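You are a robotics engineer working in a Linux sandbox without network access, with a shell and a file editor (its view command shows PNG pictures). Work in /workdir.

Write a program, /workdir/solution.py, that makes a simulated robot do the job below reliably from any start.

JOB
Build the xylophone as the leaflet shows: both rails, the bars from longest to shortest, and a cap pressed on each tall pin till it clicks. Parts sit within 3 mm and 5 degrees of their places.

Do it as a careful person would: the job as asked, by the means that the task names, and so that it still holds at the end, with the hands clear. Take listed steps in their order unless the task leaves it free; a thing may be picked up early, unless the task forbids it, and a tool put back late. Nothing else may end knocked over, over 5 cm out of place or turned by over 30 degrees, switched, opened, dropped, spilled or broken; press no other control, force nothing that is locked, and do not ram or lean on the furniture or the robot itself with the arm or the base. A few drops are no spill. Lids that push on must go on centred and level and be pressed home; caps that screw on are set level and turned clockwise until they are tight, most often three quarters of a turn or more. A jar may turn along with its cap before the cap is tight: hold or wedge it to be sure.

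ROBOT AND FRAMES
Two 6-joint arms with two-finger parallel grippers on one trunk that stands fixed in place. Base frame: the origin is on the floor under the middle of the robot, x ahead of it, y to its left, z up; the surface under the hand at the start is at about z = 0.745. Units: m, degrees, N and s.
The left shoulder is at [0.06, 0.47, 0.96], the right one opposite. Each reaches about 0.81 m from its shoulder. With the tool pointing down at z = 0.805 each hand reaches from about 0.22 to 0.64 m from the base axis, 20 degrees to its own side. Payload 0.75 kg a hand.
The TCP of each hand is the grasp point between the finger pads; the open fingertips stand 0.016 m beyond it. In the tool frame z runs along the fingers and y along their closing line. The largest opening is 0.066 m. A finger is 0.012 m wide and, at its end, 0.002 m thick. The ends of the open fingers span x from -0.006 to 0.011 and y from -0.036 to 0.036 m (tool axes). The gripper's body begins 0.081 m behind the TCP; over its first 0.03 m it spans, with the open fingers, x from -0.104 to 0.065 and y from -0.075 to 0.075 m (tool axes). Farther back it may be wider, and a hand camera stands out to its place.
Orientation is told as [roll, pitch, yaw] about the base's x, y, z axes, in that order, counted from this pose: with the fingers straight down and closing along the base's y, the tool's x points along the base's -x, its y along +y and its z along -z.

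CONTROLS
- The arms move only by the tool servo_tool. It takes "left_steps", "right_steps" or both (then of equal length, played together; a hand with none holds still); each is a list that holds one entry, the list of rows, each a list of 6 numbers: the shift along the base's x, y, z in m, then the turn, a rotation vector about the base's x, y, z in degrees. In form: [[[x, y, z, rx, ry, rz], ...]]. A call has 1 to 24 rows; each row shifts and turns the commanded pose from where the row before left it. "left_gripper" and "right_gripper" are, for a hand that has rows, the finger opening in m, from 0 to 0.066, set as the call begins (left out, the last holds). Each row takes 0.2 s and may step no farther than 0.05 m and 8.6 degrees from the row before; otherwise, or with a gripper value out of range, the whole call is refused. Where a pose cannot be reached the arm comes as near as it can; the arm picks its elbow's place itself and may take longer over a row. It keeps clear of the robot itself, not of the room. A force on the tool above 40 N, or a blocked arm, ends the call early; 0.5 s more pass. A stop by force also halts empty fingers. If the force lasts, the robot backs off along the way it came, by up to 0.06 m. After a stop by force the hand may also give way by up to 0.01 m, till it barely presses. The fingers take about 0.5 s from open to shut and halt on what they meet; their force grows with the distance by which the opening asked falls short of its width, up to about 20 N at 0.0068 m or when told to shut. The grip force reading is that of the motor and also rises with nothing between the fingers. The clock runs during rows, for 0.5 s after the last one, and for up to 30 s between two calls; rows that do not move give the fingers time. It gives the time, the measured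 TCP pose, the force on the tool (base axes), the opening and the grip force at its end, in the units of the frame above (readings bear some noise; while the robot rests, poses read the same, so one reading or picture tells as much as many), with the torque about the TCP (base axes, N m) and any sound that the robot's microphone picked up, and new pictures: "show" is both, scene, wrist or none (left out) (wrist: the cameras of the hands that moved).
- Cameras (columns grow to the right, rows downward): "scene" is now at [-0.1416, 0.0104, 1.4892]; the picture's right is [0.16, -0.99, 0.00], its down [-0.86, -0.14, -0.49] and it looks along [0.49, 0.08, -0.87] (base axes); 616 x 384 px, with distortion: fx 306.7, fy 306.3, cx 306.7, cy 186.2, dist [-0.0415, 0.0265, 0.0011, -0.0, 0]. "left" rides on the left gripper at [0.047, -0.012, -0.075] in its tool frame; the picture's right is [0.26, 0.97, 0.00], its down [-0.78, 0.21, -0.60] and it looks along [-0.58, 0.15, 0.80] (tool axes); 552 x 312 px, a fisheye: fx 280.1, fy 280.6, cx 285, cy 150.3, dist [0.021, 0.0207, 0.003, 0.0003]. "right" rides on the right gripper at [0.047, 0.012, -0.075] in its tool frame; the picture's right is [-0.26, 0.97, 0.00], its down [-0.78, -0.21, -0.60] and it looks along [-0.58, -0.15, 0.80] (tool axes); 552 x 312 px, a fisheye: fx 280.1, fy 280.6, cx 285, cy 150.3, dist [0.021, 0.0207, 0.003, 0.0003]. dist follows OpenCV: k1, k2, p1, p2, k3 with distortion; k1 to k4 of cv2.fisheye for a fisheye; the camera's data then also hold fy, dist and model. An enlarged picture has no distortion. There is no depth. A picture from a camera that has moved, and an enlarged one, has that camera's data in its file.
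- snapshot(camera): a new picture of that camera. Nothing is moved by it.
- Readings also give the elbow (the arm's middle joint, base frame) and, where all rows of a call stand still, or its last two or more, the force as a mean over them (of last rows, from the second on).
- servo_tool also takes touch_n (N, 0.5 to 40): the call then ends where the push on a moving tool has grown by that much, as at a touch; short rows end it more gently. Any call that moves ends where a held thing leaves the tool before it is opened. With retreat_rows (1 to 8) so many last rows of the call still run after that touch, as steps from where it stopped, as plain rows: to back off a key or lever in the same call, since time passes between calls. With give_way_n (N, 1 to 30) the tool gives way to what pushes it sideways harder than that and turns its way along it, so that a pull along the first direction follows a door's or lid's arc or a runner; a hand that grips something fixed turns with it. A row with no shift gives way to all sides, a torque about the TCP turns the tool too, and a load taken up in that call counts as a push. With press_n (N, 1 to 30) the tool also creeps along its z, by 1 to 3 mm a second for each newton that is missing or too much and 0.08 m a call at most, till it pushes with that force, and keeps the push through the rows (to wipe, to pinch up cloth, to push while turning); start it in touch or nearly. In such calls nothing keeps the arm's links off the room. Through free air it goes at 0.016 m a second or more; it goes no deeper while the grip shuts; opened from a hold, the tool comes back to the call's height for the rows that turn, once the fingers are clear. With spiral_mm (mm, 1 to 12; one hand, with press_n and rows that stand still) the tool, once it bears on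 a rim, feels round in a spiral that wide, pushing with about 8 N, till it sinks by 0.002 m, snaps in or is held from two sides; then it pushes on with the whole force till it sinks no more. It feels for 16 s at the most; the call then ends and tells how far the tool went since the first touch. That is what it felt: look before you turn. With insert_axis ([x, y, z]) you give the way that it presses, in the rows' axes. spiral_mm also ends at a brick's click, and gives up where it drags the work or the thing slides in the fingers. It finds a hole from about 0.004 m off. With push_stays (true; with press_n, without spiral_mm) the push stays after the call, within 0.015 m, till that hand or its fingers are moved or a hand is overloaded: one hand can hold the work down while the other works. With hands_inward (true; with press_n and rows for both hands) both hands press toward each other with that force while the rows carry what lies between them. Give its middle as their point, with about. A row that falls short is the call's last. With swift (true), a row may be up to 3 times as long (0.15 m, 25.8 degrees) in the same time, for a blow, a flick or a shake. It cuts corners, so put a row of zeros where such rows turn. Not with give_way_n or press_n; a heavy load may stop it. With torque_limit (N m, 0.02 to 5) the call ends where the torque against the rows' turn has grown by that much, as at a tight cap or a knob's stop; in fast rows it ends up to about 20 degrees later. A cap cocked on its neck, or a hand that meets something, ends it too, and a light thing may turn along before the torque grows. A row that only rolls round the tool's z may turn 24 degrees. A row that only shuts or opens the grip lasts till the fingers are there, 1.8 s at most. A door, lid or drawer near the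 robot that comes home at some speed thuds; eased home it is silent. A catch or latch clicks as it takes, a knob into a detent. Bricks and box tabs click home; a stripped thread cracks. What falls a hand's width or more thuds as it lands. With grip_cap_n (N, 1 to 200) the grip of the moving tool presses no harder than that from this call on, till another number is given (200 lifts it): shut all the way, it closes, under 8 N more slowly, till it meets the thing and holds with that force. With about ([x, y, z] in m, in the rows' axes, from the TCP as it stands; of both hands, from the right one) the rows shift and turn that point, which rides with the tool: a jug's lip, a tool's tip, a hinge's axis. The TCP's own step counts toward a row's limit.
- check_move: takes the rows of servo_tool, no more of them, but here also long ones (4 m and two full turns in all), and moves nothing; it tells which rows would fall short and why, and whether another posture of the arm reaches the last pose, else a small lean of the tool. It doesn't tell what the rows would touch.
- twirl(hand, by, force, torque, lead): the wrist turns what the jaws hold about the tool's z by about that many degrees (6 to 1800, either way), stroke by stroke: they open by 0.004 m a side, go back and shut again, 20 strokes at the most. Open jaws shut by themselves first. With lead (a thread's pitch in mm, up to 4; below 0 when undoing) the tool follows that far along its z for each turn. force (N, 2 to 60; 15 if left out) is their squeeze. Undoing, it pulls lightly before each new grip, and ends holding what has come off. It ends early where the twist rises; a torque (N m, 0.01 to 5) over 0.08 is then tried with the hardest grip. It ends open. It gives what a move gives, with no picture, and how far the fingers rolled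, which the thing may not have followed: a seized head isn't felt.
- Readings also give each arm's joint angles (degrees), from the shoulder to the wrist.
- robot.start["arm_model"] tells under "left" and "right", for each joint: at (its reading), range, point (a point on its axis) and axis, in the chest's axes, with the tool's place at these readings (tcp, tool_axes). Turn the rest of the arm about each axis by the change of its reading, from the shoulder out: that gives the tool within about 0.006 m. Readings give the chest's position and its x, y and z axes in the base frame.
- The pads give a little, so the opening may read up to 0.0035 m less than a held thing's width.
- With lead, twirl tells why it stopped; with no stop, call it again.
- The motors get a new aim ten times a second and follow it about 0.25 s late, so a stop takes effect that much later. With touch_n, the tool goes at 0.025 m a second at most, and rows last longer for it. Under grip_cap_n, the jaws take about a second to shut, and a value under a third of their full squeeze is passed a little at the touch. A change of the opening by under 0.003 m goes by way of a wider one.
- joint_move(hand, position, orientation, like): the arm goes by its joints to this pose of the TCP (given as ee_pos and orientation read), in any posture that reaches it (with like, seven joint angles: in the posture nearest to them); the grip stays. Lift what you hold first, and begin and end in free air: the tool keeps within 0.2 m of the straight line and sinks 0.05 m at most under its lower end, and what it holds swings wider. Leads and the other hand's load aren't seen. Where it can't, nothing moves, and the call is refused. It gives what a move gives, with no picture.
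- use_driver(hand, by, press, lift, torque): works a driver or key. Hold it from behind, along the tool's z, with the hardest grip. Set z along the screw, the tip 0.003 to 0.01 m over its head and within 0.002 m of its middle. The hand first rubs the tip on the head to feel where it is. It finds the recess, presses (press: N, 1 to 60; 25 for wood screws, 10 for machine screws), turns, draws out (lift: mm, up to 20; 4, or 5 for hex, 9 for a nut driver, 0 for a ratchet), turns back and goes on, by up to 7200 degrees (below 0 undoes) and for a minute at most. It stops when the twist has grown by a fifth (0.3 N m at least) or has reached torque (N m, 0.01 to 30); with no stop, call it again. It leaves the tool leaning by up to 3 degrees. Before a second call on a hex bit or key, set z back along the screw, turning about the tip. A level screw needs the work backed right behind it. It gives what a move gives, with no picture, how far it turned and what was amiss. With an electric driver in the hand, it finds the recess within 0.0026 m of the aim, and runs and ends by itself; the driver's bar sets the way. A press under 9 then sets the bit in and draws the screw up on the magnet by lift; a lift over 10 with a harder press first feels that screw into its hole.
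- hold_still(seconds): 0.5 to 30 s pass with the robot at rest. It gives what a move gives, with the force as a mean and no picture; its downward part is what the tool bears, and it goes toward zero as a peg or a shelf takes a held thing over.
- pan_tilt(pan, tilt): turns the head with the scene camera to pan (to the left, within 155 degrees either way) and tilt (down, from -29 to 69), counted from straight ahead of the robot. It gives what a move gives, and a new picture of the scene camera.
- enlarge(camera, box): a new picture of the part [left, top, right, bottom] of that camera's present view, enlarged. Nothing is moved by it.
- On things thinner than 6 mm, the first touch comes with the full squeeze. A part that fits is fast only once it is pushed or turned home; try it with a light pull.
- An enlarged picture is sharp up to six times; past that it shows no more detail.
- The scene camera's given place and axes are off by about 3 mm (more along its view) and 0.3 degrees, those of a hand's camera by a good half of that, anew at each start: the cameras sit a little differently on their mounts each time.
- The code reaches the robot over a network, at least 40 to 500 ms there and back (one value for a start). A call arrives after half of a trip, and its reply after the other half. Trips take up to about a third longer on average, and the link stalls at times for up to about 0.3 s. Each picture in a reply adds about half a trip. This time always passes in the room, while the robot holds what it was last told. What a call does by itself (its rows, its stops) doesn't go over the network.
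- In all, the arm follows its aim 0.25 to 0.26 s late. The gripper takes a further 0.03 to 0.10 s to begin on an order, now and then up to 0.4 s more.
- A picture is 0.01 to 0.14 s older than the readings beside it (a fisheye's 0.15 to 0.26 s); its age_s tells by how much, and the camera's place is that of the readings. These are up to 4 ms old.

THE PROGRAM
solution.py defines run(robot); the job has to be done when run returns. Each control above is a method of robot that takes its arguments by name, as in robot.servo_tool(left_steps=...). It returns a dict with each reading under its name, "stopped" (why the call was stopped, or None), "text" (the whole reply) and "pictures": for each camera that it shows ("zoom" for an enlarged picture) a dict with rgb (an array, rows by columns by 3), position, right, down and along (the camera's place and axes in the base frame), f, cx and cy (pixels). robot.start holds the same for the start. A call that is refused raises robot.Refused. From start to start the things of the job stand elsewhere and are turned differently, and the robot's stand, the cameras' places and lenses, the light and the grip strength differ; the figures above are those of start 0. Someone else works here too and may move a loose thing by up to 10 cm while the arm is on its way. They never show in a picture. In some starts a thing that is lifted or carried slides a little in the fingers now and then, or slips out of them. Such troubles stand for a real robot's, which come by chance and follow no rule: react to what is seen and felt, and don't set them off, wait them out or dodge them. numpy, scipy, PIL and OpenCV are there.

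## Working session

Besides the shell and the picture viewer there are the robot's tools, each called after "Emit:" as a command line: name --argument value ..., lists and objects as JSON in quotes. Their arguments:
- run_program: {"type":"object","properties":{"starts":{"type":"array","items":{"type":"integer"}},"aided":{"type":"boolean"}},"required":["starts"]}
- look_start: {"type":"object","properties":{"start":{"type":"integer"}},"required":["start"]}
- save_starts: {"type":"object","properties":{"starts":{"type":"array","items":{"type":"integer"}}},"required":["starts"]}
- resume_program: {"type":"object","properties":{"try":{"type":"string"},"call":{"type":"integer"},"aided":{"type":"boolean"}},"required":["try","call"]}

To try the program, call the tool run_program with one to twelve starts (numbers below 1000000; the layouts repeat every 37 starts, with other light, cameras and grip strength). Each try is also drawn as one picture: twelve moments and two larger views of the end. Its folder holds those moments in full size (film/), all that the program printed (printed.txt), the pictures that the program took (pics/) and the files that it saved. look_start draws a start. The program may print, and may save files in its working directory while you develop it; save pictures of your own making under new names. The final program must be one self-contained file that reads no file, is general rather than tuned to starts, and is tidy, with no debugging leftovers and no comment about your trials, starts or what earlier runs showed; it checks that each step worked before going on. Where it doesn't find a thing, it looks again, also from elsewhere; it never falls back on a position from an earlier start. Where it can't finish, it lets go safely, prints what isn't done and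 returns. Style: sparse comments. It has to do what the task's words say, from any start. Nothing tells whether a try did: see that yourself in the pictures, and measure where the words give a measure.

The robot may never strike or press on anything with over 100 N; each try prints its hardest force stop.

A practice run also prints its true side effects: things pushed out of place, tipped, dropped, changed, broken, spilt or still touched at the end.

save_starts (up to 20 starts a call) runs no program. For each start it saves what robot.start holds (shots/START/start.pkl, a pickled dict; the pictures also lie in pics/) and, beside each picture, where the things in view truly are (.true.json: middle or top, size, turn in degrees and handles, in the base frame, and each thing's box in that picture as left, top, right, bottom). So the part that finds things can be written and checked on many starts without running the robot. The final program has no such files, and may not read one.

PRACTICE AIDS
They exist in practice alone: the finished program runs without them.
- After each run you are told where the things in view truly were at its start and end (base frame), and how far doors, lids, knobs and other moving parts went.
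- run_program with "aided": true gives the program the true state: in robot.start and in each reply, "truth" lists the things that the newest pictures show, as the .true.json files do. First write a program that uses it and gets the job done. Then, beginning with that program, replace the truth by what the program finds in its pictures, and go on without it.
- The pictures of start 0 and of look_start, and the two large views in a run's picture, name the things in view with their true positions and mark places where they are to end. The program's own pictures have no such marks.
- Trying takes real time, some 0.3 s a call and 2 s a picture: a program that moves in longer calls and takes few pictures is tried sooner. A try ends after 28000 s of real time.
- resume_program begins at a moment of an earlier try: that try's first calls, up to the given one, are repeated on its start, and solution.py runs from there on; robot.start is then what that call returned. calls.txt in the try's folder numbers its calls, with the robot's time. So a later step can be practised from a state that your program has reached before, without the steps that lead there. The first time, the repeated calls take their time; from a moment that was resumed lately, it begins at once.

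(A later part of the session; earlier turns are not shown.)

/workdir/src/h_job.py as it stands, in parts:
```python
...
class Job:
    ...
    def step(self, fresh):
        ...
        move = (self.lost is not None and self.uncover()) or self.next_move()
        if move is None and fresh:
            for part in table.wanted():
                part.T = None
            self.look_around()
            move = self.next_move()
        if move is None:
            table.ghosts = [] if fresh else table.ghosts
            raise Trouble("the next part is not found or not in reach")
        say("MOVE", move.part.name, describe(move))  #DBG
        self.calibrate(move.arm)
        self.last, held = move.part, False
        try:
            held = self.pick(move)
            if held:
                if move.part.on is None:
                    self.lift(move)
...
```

```bash
cd /workdir && cat src/b_parts.py && cat src/e_world.py
```

```text
# ---------------------------------------------------------------- the kit

TABLE, MAT = 0.745, 0.756
PITCH = 42.05 * MM
PIN_U = (np.arange(8) - 3.5) * PITCH
HOLE_U = 3 * PITCH
RAIL_L, RAIL_W, RAIL_H = 331.6 * MM, 18 * MM, 18 * MM
PAD_TOP = 20 * MM
WOODS = ("maple", "walnut")
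PIN_TOP = {"maple": 31 * MM, "walnut": 40 * MM}
BASE_H, DOWEL_TOP = 18 * MM, 32 * MM
BAR_L = (176 - 7.4 * np.arange(8)) * MM
BAR_W, BAR_H = 26 * MM, 12 * MM
BAR_HOLE = 0.277 * BAR_L
CAP_R, CAP_H = 7 * MM, 13.5 * MM
SLANT = np.arctan2(BAR_HOLE[0] - BAR_HOLE[7], 7 * 42 * MM)


def ring(x, y, z, r, n=16):
    a = np.arange(n) * 2 * np.pi / n
    return np.c_[x + r * np.cos(a), y + r * np.sin(a), np.full(n, z)]


def block(x, y, z0, z1, lx, ly, cuts=2):
    return np.array([[x + a * lx, y + b * ly, z] for a in np.linspace(-0.5, 0.5, cuts)
                     for b in (-0.5, 0.5) for z in (z0, z1)])


def peg(x, y, z0, z1, r, dome):
    return np.vstack([ring(x, y, z0, r), ring(x, y, z1 - dome, r),
                      ring(x, y, z1 - 0.3 * dome, r - 0.3 * dome), ring(x, y, z1, max(r - dome, 0.1 * r))])


def moved(T, shapes):
    return [(kind, apply(T, V)) for kind, V in shapes]


def rail_place(name):
    """A rail's pose on the base (base axes: x to the far side, y to the wide end)."""
    side = 1 if name == "maple" else -1
    return flat([side * BAR_HOLE.mean(), 0, BASE_H], np.pi / 2 - side * SLANT)


def bar_place(i):
    return pose([0, (3.5 - i) * 42 * MM, BASE_H + PAD_TOP])


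def cap_place(i):
    return pose(apply(rail_place("walnut"), [PIN_U[7 - i], 0, PAD_TOP + BAR_H]))


def pin_tip():
    return peg(0, 0, 0, PIN_TOP["walnut"] - PAD_TOP - BAR_H - 0.7 * MM, 2.2 * MM, 1.2 * MM)


def dowel(name, end):
    return apply(rail_place(name), [end * HOLE_U, 0, 0])


def base_outline():
    corners = [(sx * w, sy * 168.8 * MM) for sx in (-1, 1) for sy, w in ((1, 61.9 * MM), (-1, 44.1 * MM))]
    rim = cv2.convexHull(np.vstack([ring(x, y, 0, 10.7 * MM, 32)[:, :2] for x, y in corners]).astype(np.float32))[:, 0]
    mids = [a + (b - a) * t for a, b in zip(rim, np.roll(rim, 1, 0)) if np.linalg.norm(a - b) > 0.05
            for t in np.linspace(0.1, 0.9, 9)]
    rim = np.vstack([rim, mids])
    return np.vstack([np.c_[rim, np.full(len(rim), z)] for z in (1.2 * MM, BASE_H - 0.2 * MM)])


def base_shapes(bare=WOODS):
    pegs = [("dowel", peg(*dowel(n, e), DOWEL_TOP, 4.1 * MM, 1.8 * MM)) for n in bare for e in (-1, 1)]
    return [("wood", base_outline())] + pegs


def felt_shapes(size):
    t = np.linspace(-0.5, 0.5, 31)[:, None]
    sides = [np.c_[t, 0 * t + e] for e in (-0.5, 0.5)] + [np.c_[0 * t + e, t] for e in (-0.5, 0.5)]
    return [("felt", np.pad(np.vstack(sides) * size, ((0, 0), (0, 1))))]


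def rail_shapes(name):
    out = [(name, block(0, 0, 0, RAIL_H, RAIL_L, RAIL_W, 12))]
    out += [("hole", ring(e * HOLE_U, 0, RAIL_H, 4.5 * MM)) for e in (-1, 1)]
    out += [("green", block(u, 0, RAIL_H, PAD_TOP - 0.4 * MM, 21.8 * MM, 13.5 * MM)) for u in PIN_U]
    return out + [("brass", peg(u, 0, PAD_TOP, PIN_TOP[name] - 0.7 * MM, 2.2 * MM, 1.2 * MM)) for u in PIN_U]


def bar_shapes(i):
    holes = [("hole", ring(e * BAR_HOLE[i], 0, z, 3.5 * MM)[::way]) for e in (-1, 1) for z, way in ((BAR_H - 0.2 * MM, 1), (0, -1))]
    return [("red", block(0, 0, 0, BAR_H - 0.25 * MM, BAR_L[i] - 0.4 * MM, BAR_W - 0.5 * MM, 8))] + holes


def cap_shapes():
    profile = np.array([(0, 6.85), (0.4, 7.05), (7.8, 7.05), (10.3, 6.8), (12, 5.6), (13.1, 4.3), (13.5, 2.5)]) * MM
    return [("black", np.vstack([ring(0, 0, z, r, 24) for z, r in profile]))]


# ---------------------------------------------------------------- the table and what is on it

CELL, CORNER, CELLS = 2 * MM, np.array([-0.1, -0.9]), (550, 900)
# The front edge and the top of the deck that carries the arms.
DECK = (0.185, 0.845)
# Beyond this a carried part is well over the table.
OVER_TABLE = 0.31
# How high parts are carried over things; a rail's free end may droop.
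CLEARANCE = {"rail": 0.036, "bar": 0.016, "cap": 0.016}
DOWN = np.diag([-1.0, 1.0, -1.0])


class Part:
    """A piece of the kit: T is where it lies, on its pose on the base once it is fitted, fast whether it has clicked."""

    def __init__(self, kind, name, shapes, size, T=None):
        self.kind, self.name, self.shapes, self.size = kind, name, shapes, np.array(size)
        self.T, self.on, self.fast, self.sure, self.looks = T, None, False, False, 0
        cuts = np.linspace(-0.5, 0.5, int(size[0] / 0.02) + 2) * size[0]
        self.solids = [block((a + b) / 2, 0, 0, size[2], b - a, size[1]) for a, b in zip(cuts, cuts[1:])]
        self.body = block(0, 0, 0, min(size[2], RAIL_H), size[0], size[1], 9)
        if kind in ("base", "cap"):
            self.solids = [V for _, V in shapes]
        self.solids += [V[::4] for colour, V in shapes if colour == "brass"]
        self.points = np.vstack(self.solids)

    def tilt(self):
        return np.arccos(np.clip(self.T[2, 2], -1, 1))

    def toppled(self):
        """A rail on its side is taken by a pin."""
        return self.kind == "rail" and self.tilt() > 55 * DEG

    def middle(self):
        return apply(self.T, EZ * self.size[2] / 2)


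def new_cap(T):
    return Part("cap", "a cap", cap_shapes(), (2 * CAP_R, 2 * CAP_R, CAP_H), T)


def cells(P):
    return np.clip(np.round((P[..., :2] - CORNER) / CELL).astype(int), 0, np.array(CELLS) - 1)


def disc(radius):
    k = 2 * int(round(radius / CELL)) + 1
    return cv2.getStructuringElement(cv2.MORPH_ELLIPSE, (k, k))


def raise_to(z, V):
    at = cells(V)
    low, high = at.min(0), at.max(0) + 1
    patch = z[low[0]:high[0], low[1]:high[1]]
    mask = cv2.fillConvexPoly(np.zeros(patch.shape, np.uint8), cv2.convexHull((at - low)[:, ::-1].astype(np.int32)), 1)
    np.maximum(patch, mask * V[:, 2].max(), out=patch, casting="unsafe")


def bare_floor():
    """Heights of the table and of the robot's own deck and feet."""
    z = np.full(CELLS, TABLE, np.float32)
    raise_to(z, block(0, 0, 0, DECK[1], 2 * DECK[0], 1.7))
    for y in (-0.47, 0.47):
        raise_to(z, ring(0.06, y, 0.93, 0.13))
    return z


class Ground:
    """A map of heights that tells how far points are above everything near them."""

    def __init__(self, floor, parts):
        self.z = floor.copy()
        for part in parts:
            for V in part.solids:
                raise_to(self.z, apply(part.T, V))
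        self.grown = {}

    def height(self, P, near):
        k = int(round(near / CELL))
        if k not in self.grown:
            self.grown[k] = cv2.dilate(self.z, disc(near))
        at = cells(P)
        return self.grown[k][at[..., 0], at[..., 1]]

    def room(self, P, near):
        return (P[..., 2] - self.height(P, near)).min(-1)


def lean_rotation(azimuth, lean):
    """The tool with its camera toward azimuth and its fingers leaning that way."""
    return rot(EZ * (azimuth + np.pi)) @ rot(EY * lean) @ DOWN


def sweep(arm, goal, pull):
    """Poses from the hand's to goal, round the shoulder, turning the way that the wrist allows."""
    ends = []
    for T in (arm.tool(), goal):
        w = T[:3, 3] - HAND * T[:3, 2] - arm.shoulder
        M = T[:3, :3] @ DOWN
        twist = np.arctan2(M[1, 0] - M[0, 1], M[0, 0] + M[1, 1])
        roll = arm.joints(T)[5]
        ends.append(np.r_[np.hypot(w[0], w[1]), heading(w), wrap(twist - heading(w) + roll) - roll, T[2, 3],
                          rotvec(rot(-EZ * twist) @ M)])
    a, b = ends
    d = b - a
    n = int(max(np.hypot(d[0], 0.6 * d[1]) / 0.012, abs(d[3]) / 0.012, (abs(d[1] + d[2]) + np.linalg.norm(d[4:])) / (3 * DEG))) + 1
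    out = []
    for t in np.linspace(0, 1, n + 1):
        radius, bearing, spin, z, *tilt = a + t * d
        R = rot(EZ * (bearing + spin)) @ rot(tilt) @ DOWN
        radius -= pull * np.sin(np.pi * t)
        p = arm.shoulder + radius * np.array([np.cos(bearing), np.sin(bearing), 0]) + HAND * R[:, 2]
        out.append(pose([p[0], p[1], z], R))
    return out


def route(arm, goal, ground):
    """Joint waypoints to goal: up as far as needed, across and down. None if there is no clear way."""
    points = np.vstack([BODY, finger_points(arm.gap)] + ([apply(arm.held, arm.part.points)] if arm.part else []))
    margin = CLEARANCE[arm.part.kind] if arm.part else 0.022
    best = None
    for pull in (0, 0.04, -0.05, 0.09, -0.1, 0.15):
        across = sweep(arm, goal, pull)
        need = np.array([margin - ground.room(apply(T, points), 0.012) for T in across])
        z = np.array([T[2, 3] for T in across])
        rise = np.maximum(z, np.maximum.accumulate((z + need)[::-1])[::-1]) - z
        fall = np.maximum(z, np.maximum.accumulate(z + need)) - z
        lift = np.maximum(np.minimum(rise, fall), 0)
        lift = np.max([np.maximum(lift[k] - 0.006 * np.abs(np.arange(len(z)) - k).clip(3) + 0.018, 0) * (lift[k] > 0)
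                       for k in range(len(z))], 0)
        path = [shifted(across[0], EZ * h) for h in np.arange(0, lift[0], 0.006)]
        path += [shifted(T, EZ * h) for T, h in zip(across, lift)]
        path += [shifted(goal, EZ * h) for h in np.arange(0, lift[-1], 0.006)[::-1]]
        qs = arm.joints(np.array(path))
        low, high = np.minimum(LOW, qs[[0, -1]].min(0) - DEG), np.maximum(HIGH, qs[[0, -1]].max(0) + DEG / 2)
        ahead = np.array([(T @ arm.held if arm.part else goal)[0, 3] for T in across])
        cost = lift.max() + 0.2 * abs(pull) + 2 * max(min(*ahead[[0, -1]], OVER_TABLE) - ahead.min(), 0)
        if np.all((qs > low) & (qs < high)) and np.abs(np.diff(qs, axis=0)).max() < 20 * DEG and (best is None or cost < best[0]):
            best = (cost, qs)
            if cost < 0.07:
                break
    if best is None:
        return None
    qs, pace = best[1], 2.4 if arm.part else 3.0
    # Near its full stretch the elbow turns fast, and needs more time.
    effort = np.r_[0, np.cumsum(np.maximum(np.abs(np.diff(qs[:, 2])) / (4 * DEG), 1))]
    last = effort[-1]
    marks = np.unique(np.clip(np.r_[np.arange(1, last - 1.5, pace), last - 1.5, last - 0.4, last], 0, last))
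    return list(np.transpose([np.interp(marks, effort, angles) for angles in qs.T]))
```

```bash
cd /workdir && sed -n 225,462p src/f_survey.py
```

```text
    def bars(self, bars, ground):
        z, found = MAT + BAR_H / 2, []
        for P in blobs(opened(self.free(tints(self.view.img)[0] > 0.18, z, ["red"]), 4 * MM), 0.001):
            while len(P) * CELL ** 2 > 0.001 and bars:
                middle, yaw, length, held = strip(P, 0.032)
                P = P[~held]
                near = [bar for bar in bars if abs(bar.size[0] - length) < 0.035]
                fits = {bar: self.lying(bar, middle, z, rot(EZ * yaw), ground) for bar in near}
                if not any(fit.worth() > 0.62 and fit.kinds.get("hole", 0) > 0.3 for fit in fits.values()):
                    fits = {bar: max(fit, self.any_way(bar, middle, z, yaw, ground), key=Fit.worth) for bar, fit in fits.items()}
                if any(fit.good(0.45, 30) for fit in fits.values()):
                    found.append(fits)
        worth = np.array([[fits[bar].worth() if bar in fits else 0 for bar in bars] for fits in found]).reshape(len(found), len(bars))
        for row, column in zip(*linear_sum_assignment(-worth)):
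            if worth[row, column] > 0:
                bar = bars[column]
                bar.T = found[row][bar].T
                bar.sure = worth[row, column] > 0.7 and bar.T[2, 2] > 0.7
                self.take(bar.T, bar.shapes)

    def crossing(self, bar, ground, allowed):
        """Finds a bar that lies partly on others, where its outline holds the most red that they do not account for."""
        z, red, options = MAT + BAR_H / 2, tints(self.view.img)[0] > 0.18, []
        bare = cv2.morphologyEx(self.free(red, z, []).astype(np.uint8), cv2.MORPH_CLOSE, disc(6 * MM)) == 0
        gain = (opened(self.free(red, z, ["red"]) & allowed, 2 * MM) - 1.5 * bare).astype(np.float32)
        for yaw in np.arange(0, 180, 3) * DEG:
            corners = np.round(apply(flat(0, yaw), bar.body)[:, 1::-1] / CELL + 50).astype(np.int32)
            score = cv2.filter2D(gain, -1, cv2.fillConvexPoly(np.zeros((101, 101), np.float32), cv2.convexHull(corners), 1))
            options.append((score.max() * CELL ** 2, yaw, np.unravel_index(score.argmax(), CELLS)))
        area, yaw, at = max(options)
        if area > 0.0003:
            middle = np.array(at) * CELL + CORNER
            fit = max(self.lying(bar, middle, z, rot(EZ * yaw), ground), self.any_way(bar, middle, z, yaw, ground), key=Fit.worth)
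            say("  crossing", bar.name, area * 1e6, fit.share, fit.count, fit.doubt, fit.kinds)  #DBG
            if fit.good(0.5, 20) and fit.kinds.get("red", 0) > 0.5:
                bar.T, bar.sure = fit.T, False
                self.take(bar.T, bar.shapes)

    def caps(self, ground, allowed):
        """Dark lumps with a cap's size and outline, the plainest first: how plain each is, and its middle."""
        z, half = MAT + 0.002, EZ * CAP_H / 2
        rg, _, lum = tints(self.above(self.view.img, z))
        core = cv2.blur(lum, (5, 5))
        steps = np.round(ring(0, 0, 0, 0.015)[:, :2] / CELL).astype(int)
        around = np.sort([np.roll(cv2.blur(lum, (2, 2)), step, (0, 1)) for step in steps], axis=0)[5]
        grey = (np.abs(cv2.blur(rg, (4, 4))) < 0.06) & (cv2.erode(lum, disc(0.02)) > np.log(13))
        score = (around - core) * grey * allowed * self.free(1, z, ("black", "walnut"))
        turns = [np.eye(3)] + [rot(EZ * yaw * DEG) @ rot(EY * np.pi / 2) for yaw in range(0, 360, 45)]
        out = []
        while len(out) < 32 and score.max() > 0.35:
            peak = np.unravel_index(score.argmax(), CELLS)
            dark = np.argwhere(lum < (core[peak] + around[peak]) / 2)
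            seen = dark[np.linalg.norm(dark - peak, axis=1) * CELL < 0.012].mean(0) * CELL + CORNER
            under = {level: ground.height(self.lifted(seen, z, level + CAP_R), 0.004) - level for level in LEVELS}
            levels = (MAT, TABLE) if under[MAT] < 2 * MM else LEVELS
            level = next(level for level in levels if -2 * MM < under[level] < (0.009 if level > MAT else 1))
            fits = []
            for R, far in product(turns, (2, 5)):
                if not any(fit.worth() > 0.8 or (len(fits) > 5 and score[peak] < 0.55) for fit in fits):
                    T = pose(self.lifted(seen, z, level + CAP_R) - R @ half, R)
                    fits.append(locate(self.view, T, cap_shapes(), half, spans(far, 0.1), far * MM))
            fit = max(fits, key=Fit.worth)
            middle = apply(fit.T, half)
            out.append((fit.worth() + min(score[peak], 1.6) / 4, self.lifted(middle[:2], middle[2], level + CAP_R)))
            cv2.circle(score, (int(peak[1]), int(peak[0])), 7, 0, -1)
        return sorted(out, key=lambda lump: -lump[0])

    def redness(self, part):
        """How much of the part's place looks like a bar."""
        inner = ring(0, 0, 10 * MM, 3 * MM) if part.kind == "cap" else lattice((-55, 55), (-8, 8), (4, 8))
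        return np.mean(tints(self.view.sample(self.view.img, self.view.project(apply(part.T, inner))[None]))[0] > 0.18)

    def in_seat(self, bar):
        """False if a fitted bar is plainly gone, or plainly lies elsewhere."""
        fit = locate(self.view, bar.T, bar.shapes[:1], EZ * BAR_H / 2, spans([8, 8, 0.5], [0.5, 0.5, 8]), 9 * MM)
        holes = np.outer([-1, 1], EX) * 0.277 * bar.size[0]
        off = np.linalg.norm(apply(fit.T, holes) - apply(bar.T, holes), axis=1).max()
        say("  in seat", bar.name, self.redness(bar), fit.share, fit.count, off / MM)  #DBG
        return self.redness(bar) > 0.4 and not (fit.good(0.6) and off > 5 * MM)


class Table:
    """What is known of the kit: where its parts lie and which are fitted."""

    def __init__(self):
        self.base = Part("base", "the base", base_shapes(), (0.147, 0.36, BASE_H))
        self.rails = [Part("rail", f"the {wood} rail", rail_shapes(wood), (RAIL_L, RAIL_W, PAD_TOP)) for wood in WOODS]
        self.bars = [Part("bar", f"bar {i + 1}", bar_shapes(i), (BAR_L[i], BAR_W, BAR_H)) for i in range(8)]
        self.seats = dict(zip(self.rails + self.bars, [*map(rail_place, WOODS), *map(bar_place, range(8))]))
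        self.caps, self.ghosts, self.askew = [], [], []
        self.floor = bare_floor()
        self.mat = self.mat_size = self.allowed = self.bounds = self.gain = self.head = None
        self.head_error = np.zeros(3)

    def parts(self):
        return [part for part in [self.base] + self.rails + self.bars + self.caps if part.T is not None]

    def loose(self):
        return [part for part in self.parts()[1:] if part.on is None]

    def ground(self, *without):
        """What the hands have to keep clear of."""
        return Ground(self.floor if self.bounds is None else self.bounds, [part for part in self.parts() if part not in without])

    def supports(self):
        """What a loose part may lie on."""
        return Ground(self.floor, self.parts())

    def to_fit(self):
        return [part for part in self.rails + self.bars if part.on is None]

    def to_come(self):
        """Stand-ins for the rails and bars that are still to be fitted, in their seats."""
        return [Part(part.kind, part.name, part.shapes, part.size, self.base.T @ self.seats[part]) for part in self.to_fit()]

    def caps_on(self, pin):
        return [cap for cap in self.caps if cap.on is not None and np.linalg.norm((cap.on - pin)[:3, 3]) < 0.01]

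    def free_pins(self):
        return [pin for pin in map(cap_place, range(8)) if not self.caps_on(pin)]

    def bars_over(self, point):
        """The bars on the rails that no cap holds down and that lie next to the point, the nearest first."""
        aside = {bar: np.abs(apply(inv(bar.T), point)[:2]) for i, bar in enumerate(self.bars)
                 if bar.T is not None and bar.T[2, 3] > MAT + 0.03 and not self.caps_on(cap_place(i))}
        return sorted((bar for bar in aside if np.all(aside[bar] < [bar.size[0] / 2, 0.055])), key=lambda bar: aside[bar][1])

    def place_cap(self, cap):
        """A cap that stands on a pin counts as fitted, so that it is never lifted; it still has to be pressed."""
        cap.on, at = None, apply(inv(self.base.T), cap.middle()) - EZ * CAP_H / 2
        if not self.to_fit():
            cap.on = next((pin for pin in self.free_pins() if np.linalg.norm(at - pin[:3, 3]) < 7.5 * MM), None)

    def wanted(self):
        """The parts in sight that may be fitted next."""
        due = self.to_fit()[:1] or [cap for cap in self.caps if cap.on is not None and not cap.fast] or self.loose()
        return [part for part in due if part.T is not None]

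    def steps_left(self):
        return len(self.to_fit()) + 8 - sum(cap.fast for cap in self.caps)

    def undone(self):
        caps = self.steps_left() - len(self.to_fit())
        return [part.name for part in self.to_fit() + self.askew] + [f"{caps} of the caps"] * (caps > 0)

    def seats_for(self, part):
        """A part's seat; for a loose cap, the free pin at its own end of the row."""
        if part.kind != "cap":
            return [self.seats[part]]
        return [part.on if part.on is not None else self.free_pins()[0 if part.T[1, 3] > 0 else -1]]

    def move_base(self, T):
        self.base.T = flat([*T[:2, 3], MAT], heading(T[:3, 0]))
        for part in self.rails + self.bars + self.caps:
            if part.on is not None:
                part.T = self.base.T @ part.on

    def assembly(self):
        """The shapes of the base and of what is fitted to it, the lowest first."""
        out = base_shapes([wood for wood, rail in zip(WOODS, self.rails) if rail.on is None])
        for rail in self.rails:
            out += [] if rail.on is None else moved(rail.on, rail.shapes)
        for i, bar in enumerate(self.bars):
            if bar.on is not None:
                out += [*moved(bar.on, bar.shapes[:1]), ("brass", apply(cap_place(i), pin_tip()))]
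        for cap in self.caps:
            out += [] if cap.on is None else moved(cap.on, cap.shapes)
        return out

    def scenery(self, but=None):
        loose = [shape for part in self.loose() if part is not but for shape in moved(part.T, part.shapes)]
        return moved(self.mat, felt_shapes(self.mat_size)) + moved(self.base.T, self.assembly()) + loose

    def first_look(self, view):
        """Finds the mat, and the head camera's error in height from the size of the base."""
        search = Search(view)
        fit = search.base(*search.mat(), self.assembly())
        if not (fit and fit.good(0.5, 60)):
            raise Trouble("the base is not in sight")
        self.head_error = view.T[:3, 2] * (MAT - fit.T[2, 3]) / view.T[2, 2]
        view.T = shifted(view.told, self.head_error)
        self.head = view.T[:3, 3]
        self.mat, self.mat_size = search.mat()
        depth, length = self.mat_size + 2 * RIM
        raise_to(self.floor, apply(self.mat, block(0, 0, 0, 0, depth, length)))
        # The leaflet leans back behind the mat.
        self.bounds = self.floor.copy()
        for h in np.arange(0.01, 0.3, 0.01):
            raise_to(self.bounds, apply(self.mat, block(depth / 2 + 0.24 + h / 2, 0, 0, 0, 0.4, 0.52)) + EZ * (h - MAT + TABLE))
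        self.allowed = np.zeros(CELLS, np.float32)
        raise_to(self.allowed, apply(self.mat, block(0.02, 0, 0, 0, depth + 0.17, length + 0.44)))
        self.allowed = (self.allowed > 0) & (self.bounds < TABLE + 0.035)

    def inspect(self, search):
        """Looks anew for fitted parts that have left their seats; a bar that a cap holds down is only noted."""
        self.caps = [cap for cap in self.caps if cap.on is None or search.redness(cap) < 0.5]
        self.askew = []
        for bar, pin in zip(self.bars, map(cap_place, range(8))):
            if bar.on is None or search.in_seat(bar):
                continue
            if any(cap.fast for cap in self.caps_on(pin)):
                self.askew.append(bar)
            else:
                for part in [bar] + self.caps_on(pin):
                    part.T = part.on = None

    def look(self, view, whole=True):
        """Finds the parts in a picture. In one of the whole table, what is not where it was is looked for anew."""
        search = Search(view)
        if whole:
            known = self.base.T is not None
            fit = search.lay(self.base.T, self.assembly(), [0.005, 0.005, MM, 0.1 * DEG, 0.1 * DEG, DEG]) if known else None
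            if not (fit and fit.good(0.6, 60)):
                fit = search.base(self.mat, self.mat_size, self.assembly())
            if not (fit and fit.good(0.5, 60)):
                raise Trouble("the base is not in sight")
            self.move_base(fit.T)
            self.inspect(search)
        search.take(self.base.T, self.assembly())
        for part in self.loose():
            if whole and (part.kind == "cap" or not search.lay(part.T, part.shapes, spans(2, 1), (5, 3, 2)).good(0.72)):
                part.T = part.T if part.kind == "bar" and part.sure and search.redness(part) > 0.9 else None
            if part.T is not None:
                search.take(part.T, part.shapes)
        search.rails(self.rails, self.supports())
        search.bars([bar for bar in self.bars if bar.T is None], self.supports())
        for bar in self.bars:
            if bar.T is None:
                search.crossing(bar, self.supports(), self.allowed)
        self.caps = [cap for cap in self.caps if cap.T is not None]
        for plainness, middle in search.caps(self.supports(), self.allowed):
            taken = [search.lifted(p[:2], p[2], middle[2]) for p in self.ghosts + [cap.middle() for cap in self.caps]]
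            enough = 0.95 if len(self.caps) > 7 else 0.68 if whole else 0.88
            if plainness > enough and all(np.linalg.norm(middle - p) > 0.009 for p in taken):
                say("  lump", plainness, middle / MM) if plainness < 0.95 else None  #DBG
                self.caps.append(new_cap(pose(middle - EZ * CAP_H / 2)))
                self.place_cap(self.caps[-1])
```

```bash
cd /workdir && for s in 407 408 413 416 417 427; do echo == $s; grep -E 'DROP|UNCOVER|MOVE|TROUBLE|survey |FAILED|DONE' runs/043_start$s/log.txt | awk '/DROP/{p=1} p' | sed -E 's/ u-?[0-9]+ z.*call/ call/; s/MOVE //; s/the next part is not found or not in reach/none/; s/TROUBLE/T/; s/ loose;/l/; s/ caps \[\]/c/; s/survey/sv/' | cut -c1-70 | head -52 | paste -sd'|' | cut -c1-2300; done
```

```text
== 407
DROP 8 [500.9 -151.1 822.4]|T test drop|sv 8l 8c|a cap right from 0.490,-0.144,0.806 t0 to seat call381 t584|T a cap is not where it was|sv 8l 8c|a cap left from 0.402,0.385,0.756 t0 to seat call394 t598|a cap left from 0.408,0.384,0.752 t90 to seat call398 t608|a cap left from 0.350,0.185,0.756 t0 to seat call417 t636|a cap left from 0.309,0.140,0.756 t0 to seat call438 t659|DROP 6 [498.6 58.2 818.7]|T test drop|sv 4l 6c|UNCOVER bar 7 [489.7 -143.7 813.0]|bar 7 right from 0.523,-0.125,0.794 t0 to 0.37,-0.02,90 call465 t688|sv 6l 7c|UNCOVER bar 8 [532.5 -150.1 763.0]|bar 8 right from 0.522,-0.167,0.794 t0 to 0.37,-0.14,150 call495 t732|sv 8l 8c|a cap right from 0.516,-0.146,0.774 t0 to 0.33,0.07,50 call524 t775|a cap right from 0.516,-0.153,0.781 t90 to 0.39,0.13,-139 call528 t786|bar 7 right from 0.369,-0.020,0.756 t0 to seat call549 t818|bar 8 right from 0.370,-0.139,0.756 t0 to seat call577 t860|a cap right from 0.504,-0.634,0.745 t0 to seat call608 t897|T a cap is not where it was|sv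 5l 7c|a cap right from 0.380,0.128,0.756 t0 to seat call622 t908|a cap right from 0.308,-0.349,0.756 t0 to seat call649 t953|a cap right from 0.275,-0.077,0.745 t0 to seat call676 t988|a cap right from 0.317,-0.050,0.756 t0 to seat call706 t1026|DROP 3 [481.4 -74.2 821.0]|T test drop|sv 2l 7c|a cap right from 0.482,-0.075,0.806 t0 to seat call734 t1057|sv 1l 7c|UNCOVER bar 5 [480.4 -76.1 831.4]|bar 5 right from 0.523,-0.041,0.794 t0 to 0.37,-0.02,105 call776 t1107|sv 2l 7c|bar 5 right from 0.369,-0.020,0.756 t0 to seat call809 t1156|a cap left from 0.297,0.030,0.756 t0 to seat call832 t1194|T none|sv 0l 7c|a cap right from 0.249,-0.210,0.745 t0 to seat call887 t1290|a cap right from 0.241,-0.197,0.745 t0 to 0.31,-0.08,-100 call891 t129|T a cap is not where it was|sv 1l 8c|a cap right from 0.505,-0.635,0.745 t0 to seat call906 t1313|T a cap is not where it was|sv 0l 7c|T none|sv 0l 7c|T none
== 408
DROP 8 [550.2 -31.8 823.0]|T test drop|sv 8l 8c|a cap left from 0.530,0.549,0.745 t0 to seat call535 t883|sv 7l 8c|a cap left from 0.507,0.275,0.806 t0 to seat call571 t929|a cap left from 0.370,0.528,0.756 t0 to seat call587 t958|a cap left from 0.436,0.309,0.756 t0 to seat call612 t990|DROP 6 [517.6 197.2 824.7]|T test drop|sv 6l 8c|UNCOVER bar 3 [553.5 228.9 763.0]|bar 3 left from 0.562,0.197,0.794 t0 to 0.41,0.13,-105 call637 t1016|sv 6l 7c|bar 3 left from 0.413,0.130,0.756 t0 to seat call667 t1066|a cap left from 0.469,0.129,0.756 t0 to seat call696 t1111|a cap left from 0.469,0.129,0.756 t0 to 0.41,0.13,-90 call700 t1118|a cap left from 0.413,0.130,0.756 t0 to seat call718 t1148|a cap left from 0.415,0.135,0.763 t90 to seat call722 t1150|a cap left from 0.415,0.136,0.763 t90 to seat call725 t1156|a cap right from 0.563,-0.088,0.756 t0 to seat call746 t1188|a cap right from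 0.566,-0.085,0.763 t90 to 0.41,0.13,79 call751 t1199|a cap left from 0.413,0.130,0.756 t0 to seat call771 t1233|a cap right from 0.340,-0.093,0.745 t0 to seat call799 t1273|a cap right from 0.427,-0.194,0.756 t0 to seat call829 t1320|DROP 3 [548.6 24.3 822.8]|T test drop|sv 2l 7c|UNCOVER bar 7 [574.3 8.4 781.0]|bar 7 left from 0.578,0.030,0.794 t0 to 0.41,0.13,60 call858 t1356|sv 4l 8c|bar 7 left from 0.413,0.130,0.756 t0 to seat call888 t1402|a cap right from 0.341,-0.185,0.745 t0 to seat call919 t1448|T none|sv 1l 7c|T none|sv 1l 7c|T none|sv 1l 7c|T none|sv 1l 7c|T none|sv 1l 7c|T none|sv 1l 7c|T none|sv 1l 7c|T none|sv 1l 7c|T none|sv 1l 7c|T none
== 413
DROP 8 [496.1 -126.8 824.2]|T test drop|sv 7l 7c|UNCOVER bar 8 [494.6 -127.0 833.8]|bar 8 right from 0.527,-0.143,0.794 t0 to 0.38,0.01,105 call395 t600|sv 8l 7c|UNCOVER bar 7 [494.6 -127.0 833.8]|bar 7 right from 0.528,-0.101,0.794 t0 to 0.37,-0.08,-30 call426 t646|sv 10l 8c|a cap right from 0.592,-0.154,0.756 t0 to 0.42,0.04,-130 call455 t686|bar 7 right from 0.373,-0.082,0.756 t0 to seat call459 t698|bar 8 right from 0.373,0.007,0.756 t0 to seat call487 t732|a cap right from 0.350,-0.284,0.756 t0 to seat call525 t795|a cap right from 0.419,-0.279,0.756 t0 to seat call552 t827|a cap right from 0.279,-0.196,0.745 t0 to seat call576 t853|DROP 6 [488.4 -39.0 811.5]|T test drop|sv 4l 6c|UNCOVER bar 5 [490.1 -37.3 823.8]|bar 5 right from 0.530,-0.018,0.794 t0 to 0.38,0.01,105 call606 t894|sv 5l 6c|UNCOVER bar 6 [490.1 -37.3 823.8]|bar 6 right from 0.530,-0.060,0.794 t0 to 0.33,-0.08,120 call636 t940|sv 6l 6c|bar 5 right from 0.376,0.008,0.756 t0 to seat call666 t985|bar 6 right from 0.333,-0.080,0.756 t0 to seat call739 t1146|a cap right from 0.254,-0.212,0.745 t0 to seat call782 t1220|T a cap is not where it was|sv 4l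 6c|a cap left from 0.402,0.444,0.745 t0 to seat call798 t1240|a cap left from 0.330,0.364,0.756 t0 to seat call825 t1276|a cap left from 0.286,0.073,0.745 t0 to seat call849 t1303|a cap left from 0.293,0.074,0.752 t90 to 0.39,0.04,-30 call853 t1310|a cap left from 0.397,0.038,0.756 t0 to seat call871 t1340|a cap left from 0.312,0.034,0.756 t0 to seat call897 t1367|DROP 3 [486.4 10.0 822.1]|T test drop|sv 0l 5c|UNCOVER bar 4 [482.9 10.3 834.1]|bar 4 right from 0.533,0.025,0.794 t0 to 0.38,0.01,90 call924 t1395|sv 1l 5c|UNCOVER bar 5 [482.9 10.3 834.1]|bar 5 right from 0.532,-0.015,0.794 t0 to 0.32,0.01,90 call955 t1442|sv 2l 5c|bar 4 right from 0.376,0.008,0.756 t0 to seat call988 t1490|bar 5 right from 0.316,0.010,0.756 t0 to seat call1057 t1647|a cap right from 0.254,-0.210,0.745 t0 to seat call1085 t1693|a cap right from 0.248,-0.194,0.745 t0 to 0.38,0.10,30 call1089 t1702|T a cap is not where it was|sv 0l 5c|a cap right from 0.254,-0.212,0.745 t0 to seat call1142 t1826|T a cap is not where it was
== 416
DROP 8 [495.6 -111.9 819.6]|T test drop|sv 7l 7c|UNCOVER bar 8 [494.8 -111.4 829.2]|bar 8 right from 0.528,-0.125,0.794 t0 to 0.37,0.02,105 call383 t597|sv 9l 8c|a cap right from 0.483,-0.101,0.806 t0 to 0.41,0.05,80 call415 t643|sv 9l 8c|a cap right from 0.483,-0.101,0.806 t0 to 0.41,0.05,80 call430 t661|sv 9l 8c|a cap right from 0.483,-0.101,0.806 t0 to 0.41,0.05,80 call445 t680|sv 9l 8c|a cap right from 0.483,-0.101,0.806 t0 to 0.41,0.05,80 call459 t697|sv 9l 8c|a cap right from 0.482,-0.101,0.806 t0 to 0.41,0.05,80 call474 t715|sv 9l 8c|a cap right from 0.482,-0.101,0.806 t0 to 0.33,-0.01,130 call489 t732|sv 9l 8c|a cap right from 0.483,-0.101,0.806 t0 to 0.33,-0.01,130 call502 t748|sv 8l 7c|UNCOVER bar 7 [482.5 -101.3 813.0]|bar 7 right from 0.527,-0.083,0.794 t0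 to 0.31,-0.01,90 call515 t764|sv 9l 7c|bar 7 right from 0.312,-0.006,0.756 t0 to seat call546 t811|bar 8 right from 0.373,0.021,0.756 t0 to seat call620 t977|a cap right from 0.401,-0.355,0.756 t0 to seat call713 t1102|a cap right from 0.386,-0.299,0.756 t0 to seat call741 t1139|a cap right from 0.402,-0.227,0.756 t0 to seat call767 t1168|DROP 6 [501.0 -28.2 822.0]|T test drop|sv 5l 7c|a cap left from 0.502,-0.028,0.806 t0 to seat call793 t1194|sv 4l 7c|UNCOVER bar 5 [502.2 -28.8 831.2]|bar 5 left from 0.526,0.001,0.794 t0 to 0.37,0.02,-90 call832 t1237|sv 5l 7c|bar 5 left from 0.373,0.021,0.756 t0 to seat call864 t1285|a cap left from 0.378,0.404,0.756 t0 to seat call909 t1354|a cap left from 0.655,0.277,0.745 t0 to seat call936 t1395|a cap left from 0.479,0.231,0.756 t0 to seat call969 t1447|DROP 3 [484.8 82.8 822.3]|T test drop|sv 1l 6c|UNCOVER bar 3 [483.5 85.3 828.1]|bar 3 left from 0.528,0.086,0.794 t0 to 0.37,0.02,-75 call997 t1473|sv 2l 6c|UNCOVER bar 4 [483.5 85.3 828.1]|bar 4 left from 0.527,0.043,0.794 t0 to 0.31,0.02,-90 call1027 t1520|sv 4l 7c|a cap left from 0.483,0.047,0.806 t0 to 0.41,0.05,40 call1060 t1568|sv 4l 7c|a cap left from 0.483,0.047,0.806 t0 to 0.41,0.05,40 call1075 t1589
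== 417
DROP 8 [492.8 -89.5 822.8]|T test drop|sv 8l 8c|a cap right from 0.492,-0.090,0.806 t0 to seat call379 t673|sv 7l 8c|a cap left from 0.392,0.504,0.745 t0 to seat call418 t722|a cap left from 0.658,0.437,0.745 t0 to seat call446 t767|DROP 6 [490.8 186.3 825.0]|T test drop|sv 6l 8c|UNCOVER bar 2 [530.5 203.4 763.0]|bar 2 left from 0.515,0.169,0.794 t0 to 0.36,0.06,120 call471 t796|sv 6l 7c|bar 2 left from 0.361,0.063,0.756 t0 to seat call502 t845|T bar 2 has slid in the fingers too far for the arm's reach|sv 7l 8c|bar 2 left from 0.342,-0.027,0.756 t0 to seat call559 t939|a cap left from 0.320,0.210,0.756 t0 to seat call588 t991|a cap left from 0.417,0.092,0.756 t0 to seat call615 t1031|a cap right from 0.278,-0.008,0.745 t0 to 0.36,0.09,70 call644 t1086|a cap right from 0.526,-0.318,0.756 t0 to seat call649 t1099|a cap right from 0.402,-0.284,0.756 t0 to seat call673 t1136|DROP 3 [480.8 3.3 818.8]|T test drop|sv 2l 7c|UNCOVER bar 6 [501.3 21.7 781.0]|bar 6 left from 0.517,0.001,0.794 t0 to 0.36,0.06,-90 call700 t1168|sv 3l 7c|UNCOVER bar 5 [501.1 21.3 781.0]|bar 5 left from 0.516,0.043,0.794 t0 to 0.30,0.06,90 call733 t1224|sv 4l 7c|a cap left from 0.501,0.022,0.774 t0 to 0.36,0.18,-90 call761 t1272|a cap left from 0.498,0.022,0.774 t0 to 0.36,0.21,-90 call783 t1342|bar 5 left from 0.301,0.063,0.756 t0 to seat call804 t1381|bar 6 left from 0.362,0.063,0.756 t0 to seat call831 t1427|a cap left from 0.361,0.213,0.756 t0 to seat call860 t1481|a cap left from 0.361,0.210,0.769 t180 to 0.36,0.09,-90 call866 t1498|a cap left from 0.361,0.086,0.763 t90 to seat call885 t1530|sv 1l 7c|a cap left from 0.475,0.084,0.806 t0 to seat call920 t1576|a cap right from 0.301,-0.266,0.756 t0 to seat call931 t1600|T none|sv 0l 7c|T none|sv 0l 7c|a cap right from 0.252,-0.208,0.745 t0 to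 seat call1033 t1839|T a cap is not where it was|sv 0l 7c|T none|sv 0l 7c|T none|sv 0l 7c
== 427
DROP 8 [518.5 -76.7 820.7]|T test drop|sv 8l 8c|a cap right from 0.520,-0.077,0.806 t0 to seat call414 t666|sv 7l 8c|a cap left from 0.346,0.507,0.745 t0 to seat call451 t710|a cap left from 0.387,0.531,0.758 t180 to 0.37,0.11,0 call454 t719|a cap left from 0.372,0.107,0.763 t90 to 0.38,0.08,-139 call472 t754|a cap left from 0.379,0.077,0.756 t0 to seat call491 t785|a cap left from 0.326,0.391,0.756 t0 to seat call518 t822|DROP 6 [491.5 163.5 823.7]|T test drop|sv 5l 7c|UNCOVER bar 2 [490.4 163.3 836.1]|bar 2 left from 0.535,0.183,0.794 t0 to 0.38,0.08,-105 call543 t850|sv 6l 7c|UNCOVER bar 3 [490.4 163.3 836.1]|bar 3 left from 0.535,0.140,0.794 t0 to 0.36,0.20,-120 call575 t900|sv 7l 7c|bar 2 left from 0.379,0.077,0.756 t0 to seat call603 t945|bar 3 left from 0.359,0.197,0.756 t0 to seat call691 t1124|a cap left from 0.284,0.349,0.745 t0 to seat call726 t1176|T a cap does not click onto its pin|sv 5l 7c|a cap left from 0.268,0.099,0.745 t0 to seat call773 t1233|a cap left from 0.261,0.099,0.752 t90 to 0.42,0.08,101 call777 t1244|a cap left from 0.419,0.077,0.756 t0 to seat call794 t1276|a cap left from 0.379,0.078,0.756 t0 to seat call817 t1308|a cap left from 0.320,0.077,0.756 t0 to seat call844 t1339|a cap right from 0.286,-0.013,0.745 t0 to seat call870 t1381|DROP 3 [494.6 -40.6 822.0]|T test drop|sv 1l 6c|UNCOVER bar 7 [494.0 -41.1 831.5]|bar 7 right from 0.535,-0.027,0.794 t0 to 0.38,0.08,30 call898 t1418|sv 2l 6c|bar 7 right from 0.379,0.077,0.756 t0 to seat call929 t1463|a cap right from 0.419,-0.115,0.756 t0 to seat call957 t1505|T none|sv 0l 6c|T none|sv 0l 6c|T none|sv 0l 6c|T none|sv 0l 6c|a cap left from 0.677,0.344,0.745 t0 to seat call1178 t2031|a cap left from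 0.685,0.360,0.745 t0 to 0.38,0.11,80 call1183 t2043|T a cap is not where it was|sv 0l 6c|a cap left from 0.677,0.344,0.745 t0 to seat call1235 t2170|a cap left from 0.684,0.360,0.745 t0 to 0.38,0.11,80 call1241 t2183
```

```bash
cd /workdir && grep -n "LEVELS =" -B2 src/*.py; cat exp/crop.py; for s in 413 427 417 408; do echo == $s; grep -E 'DROP|UNCOVER|pic [0-9]+ (sight bar|held)' runs/043_start$s/log.txt | awk '/DROP/{p=1} p' | grep -A2 UNCOVER | paste -sd'|' | cut -c1-900; done; sed -n 1,110p src/c_vision.py
```

```text
src/f_survey.py-4-
src/f_survey.py-5-RIM = 3.5 * MM
src/f_survey.py:6:LEVELS = (MAT + BASE_H + PAD_TOP + BAR_H, MAT + BASE_H, MAT + BAR_H, MAT, TABLE)
import sys,cv2,numpy as np
# crop.py out  file:x0,y0,x1,y1:scale ...   (rows of 3)
ims=[]
cols=int(sys.argv[1])
for a in sys.argv[2:]:
    f,*r=a.split(':'); im=cv2.imread(f if f.startswith('/') else '/workdir/runs/'+f)
    if r and r[0]:
        x0,y0,x1,y1=map(int,r[0].split(',')); im=im[y0:y1,x0:x1]
    if len(r)>1: im=cv2.resize(im,None,fx=float(r[1]),fy=float(r[1]),interpolation=cv2.INTER_CUBIC)
    ims.append(im)
h=max(i.shape[0] for i in ims);w=max(i.shape[1] for i in ims)
M=np.zeros((h*((len(ims)+cols-1)//cols),w*cols,3),np.uint8)
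for k,i in enumerate(ims): M[k//cols*h:k//cols*h+i.shape[0],k%cols*w:k%cols*w+i.shape[1]]=i
cv2.imwrite('/tmp/m.png',M)
== 413
UNCOVER bar 8 [494.6 -127.0 833.8]|  pic 111 sight bar 8|  pic 112 held|UNCOVER bar 7 [494.6 -127.0 833.8]|  pic 114 sight bar 7|  pic 115 held|--|UNCOVER bar 5 [490.1 -37.3 823.8]|  pic 151 sight bar 5|  pic 152 held|UNCOVER bar 6 [490.1 -37.3 823.8]|  pic 154 sight bar 6|  pic 155 held|--|UNCOVER bar 4 [482.9 10.3 834.1]|  pic 210 sight bar 4|  pic 211 held|UNCOVER bar 5 [482.9 10.3 834.1]|  pic 213 sight bar 5|  pic 214 held
== 427
UNCOVER bar 2 [490.4 163.3 836.1]|  pic 126 sight bar 2|  pic 127 held|UNCOVER bar 3 [490.4 163.3 836.1]|  pic 129 sight bar 3|  pic 130 held|--|UNCOVER bar 7 [494.0 -41.1 831.5]|  pic 192 sight bar 7|  pic 193 held
== 417
UNCOVER bar 2 [530.5 203.4 763.0]|  pic 120 sight bar 2|  pic 121 held|--|UNCOVER bar 6 [501.3 21.7 781.0]|  pic 165 sight bar 6|  pic 166 held|UNCOVER bar 5 [501.1 21.3 781.0]|  pic 168 sight bar 5|  pic 169 held
== 408
UNCOVER bar 3 [553.5 228.9 763.0]|  pic 143 sight bar 3|  pic 144 held|--|UNCOVER bar 7 [574.3 8.4 781.0]|  pic 182 sight bar 7|  pic 183 held


# ---------------------------------------------------------------- vision

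FELT = np.array([0.957, 1.052, 0.991])


class View:
    """An enlarged (pinhole) picture and the pose of its camera."""

    def __init__(self, pic):
        self.rgb = np.asarray(pic["rgb"])[..., :3]
        self.f, self.c = float(pic["f"]), np.array([pic["cx"], pic["cy"]], float)
        u, _, vt = np.linalg.svd(np.array([pic["right"], pic["down"], pic["along"]], float).T)
        self.told = pose(pic["position"], u @ vt)
        self.T = self.told
        self.h, self.w = self.rgb.shape[:2]
        self.img = cv2.GaussianBlur(self.rgb.astype(np.float32), (0, 0), 0.7)
        self.hidden = np.zeros((self.h, self.w), np.uint8)
        # Where other bars lie, against which a bar's edge does not show.
        self.backdrop = self.hidden.copy()

    def pixels(self, P):
        return P[..., :2] / np.maximum(P[..., 2:], 1e-4) * self.f + self.c

    def project(self, P):
        return self.pixels(apply(inv(self.T), P))

    def ray(self, uv):
        uv = np.asarray(uv, float)
        return np.concatenate([(uv - self.c) / self.f, np.ones(uv.shape[:-1] + (1,))], -1) @ self.T[:3, :3].T

    def on_plane(self, uv, z):
        d = self.ray(uv)
        return self.T[:3, 3] + d * (z - self.T[2, 3]) / d[..., 2:]

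    def inside(self, uv, margin=0):
        return np.all((uv >= margin) & (uv <= np.array([self.w, self.h]) - 1 - margin), -1)

    def sample(self, img, uv, how=cv2.INTER_LINEAR):
        uv = np.asarray(uv, np.float32)
        return cv2.remap(img, uv[..., 0], uv[..., 1], how, borderMode=cv2.BORDER_REPLICATE)

    def balance(self, gain=None):
        """Takes out the camera's colour cast; without a gain, it is found from the mat's felt."""
        if gain is None:
            x, y = np.meshgrid(np.linspace(0.33, 0.6, 50), np.linspace(-0.35, 0.35, 120))
            uv = self.project(np.dstack([x, y, np.full_like(x, MAT)]))
            colours = self.sample(self.img, uv)[self.inside(uv) & (self.sample(self.hidden, uv, cv2.INTER_NEAREST) == 0)]
            rg = tints(colours)[0]
            usual = np.median(colours[rg <= np.percentile(rg, 40)], 0) + 1e-3
            gain = np.clip(FELT * usual.mean() / usual, 0.8, 1.25).astype(np.float32)
        self.img *= gain
        return gain

    def paint(self, mask, V, value=1):
        """Fills the outline of a convex body given in the camera's axes."""
        V = V[V[:, 2] > 0.004]
        if len(V) > 2:
            hull = cv2.convexHull(np.clip(self.pixels(V), -2e4, 2e4).astype(np.float32))
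            cv2.fillConvexPoly(mask, np.round(hull * 8).astype(np.int32), value, shift=3)
        return mask


def tints(c):
    """Red-green balance, warmth and log brightness of colours."""
    s = c.sum(-1) + 12
    return (c[..., 0] - c[..., 1]) / s, (c[..., 0] - c[..., 2]) / s, np.log(s)


def ramp(x, lo, hi):
    return np.clip((x - lo) / (hi - lo), 0, 1)


def edge_score(kind, a, b):
    """How well colours a (inside) and b (outside) fit the outline of that kind of thing."""
    (rg, warm, lum), (rg2, warm2, lum2) = tints(a), tints(b)
    if kind == "red":
        return ramp(rg, 0.12, 0.2) * ramp(rg - rg2, 0.03, 0.3) * ramp(rg2, 0.3, 0.2)
    if kind == "green":
        return ramp(-rg, 0.07, 0.14) * ramp(rg2 - rg, 0.04, 0.3)
    if kind == "hole":
        return ramp(lum2 - lum, 0.1, 0.8) * ramp(rg2, -0.02, 0.02)
    if kind == "black":
        return ramp(lum2 - lum, 0.1, 0.9) * ramp(np.abs(rg), 0.14, 0.08)
    if kind == "brass":
        return ramp(warm, 0.14, 0.25) * ramp(np.maximum(warm - warm2, rg2 - rg), 0.03, 0.35) * ramp(rg, 0.26, 0.2)
    if kind == "felt":
        return ramp(warm2 - warm, 0.02, 0.08) * ramp(lum2 - lum, 0.05, 0.3) * ramp(np.abs(rg + 0.025), 0.06, 0.04) * ramp(rg2, 0.14, 0.1)
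    if kind == "dowel":
        return ramp(rg - rg2, 0.008, 0.06) * ramp(warm2, 0.02, 0.06)
    if kind == "walnut":
        return ramp(rg, 0.03, 0.07) * ramp(rg, 0.26, 0.2) * np.maximum(ramp(lum2 - lum, 0.1, 0.9), ramp(rg - rg2, 0.04, 0.16))
    # Overexposed wood looks paler than it is.
    warm = warm * (1 + 0.6 * ramp(a[..., 1], 225, 245))
    return ramp(warm, 0.04, 0.08) * ramp(warm - warm2, 0.03, 0.16) * ramp(rg, 0.16, 0.12)


def outline(view, C, shapes, cover=(), step=5.0):
    """Points on the visible outlines of shapes posed at C in the camera: (kind, points, normals, width)."""
    out = []
    blocked = view.hidden.copy()
    for V in cover:
        view.paint(blocked, V)
    layer = np.zeros_like(blocked)
    seen = []
    for k, (kind, V) in enumerate(shapes):
        P = apply(C, V)
        front = P[:, 2] > 0.012
        if front.sum() < 3 or (kind == "hole" and unit(np.cross(P[4] - P[0], P[8] - P[4])) @ unit(P[0]) > -0.3):
```

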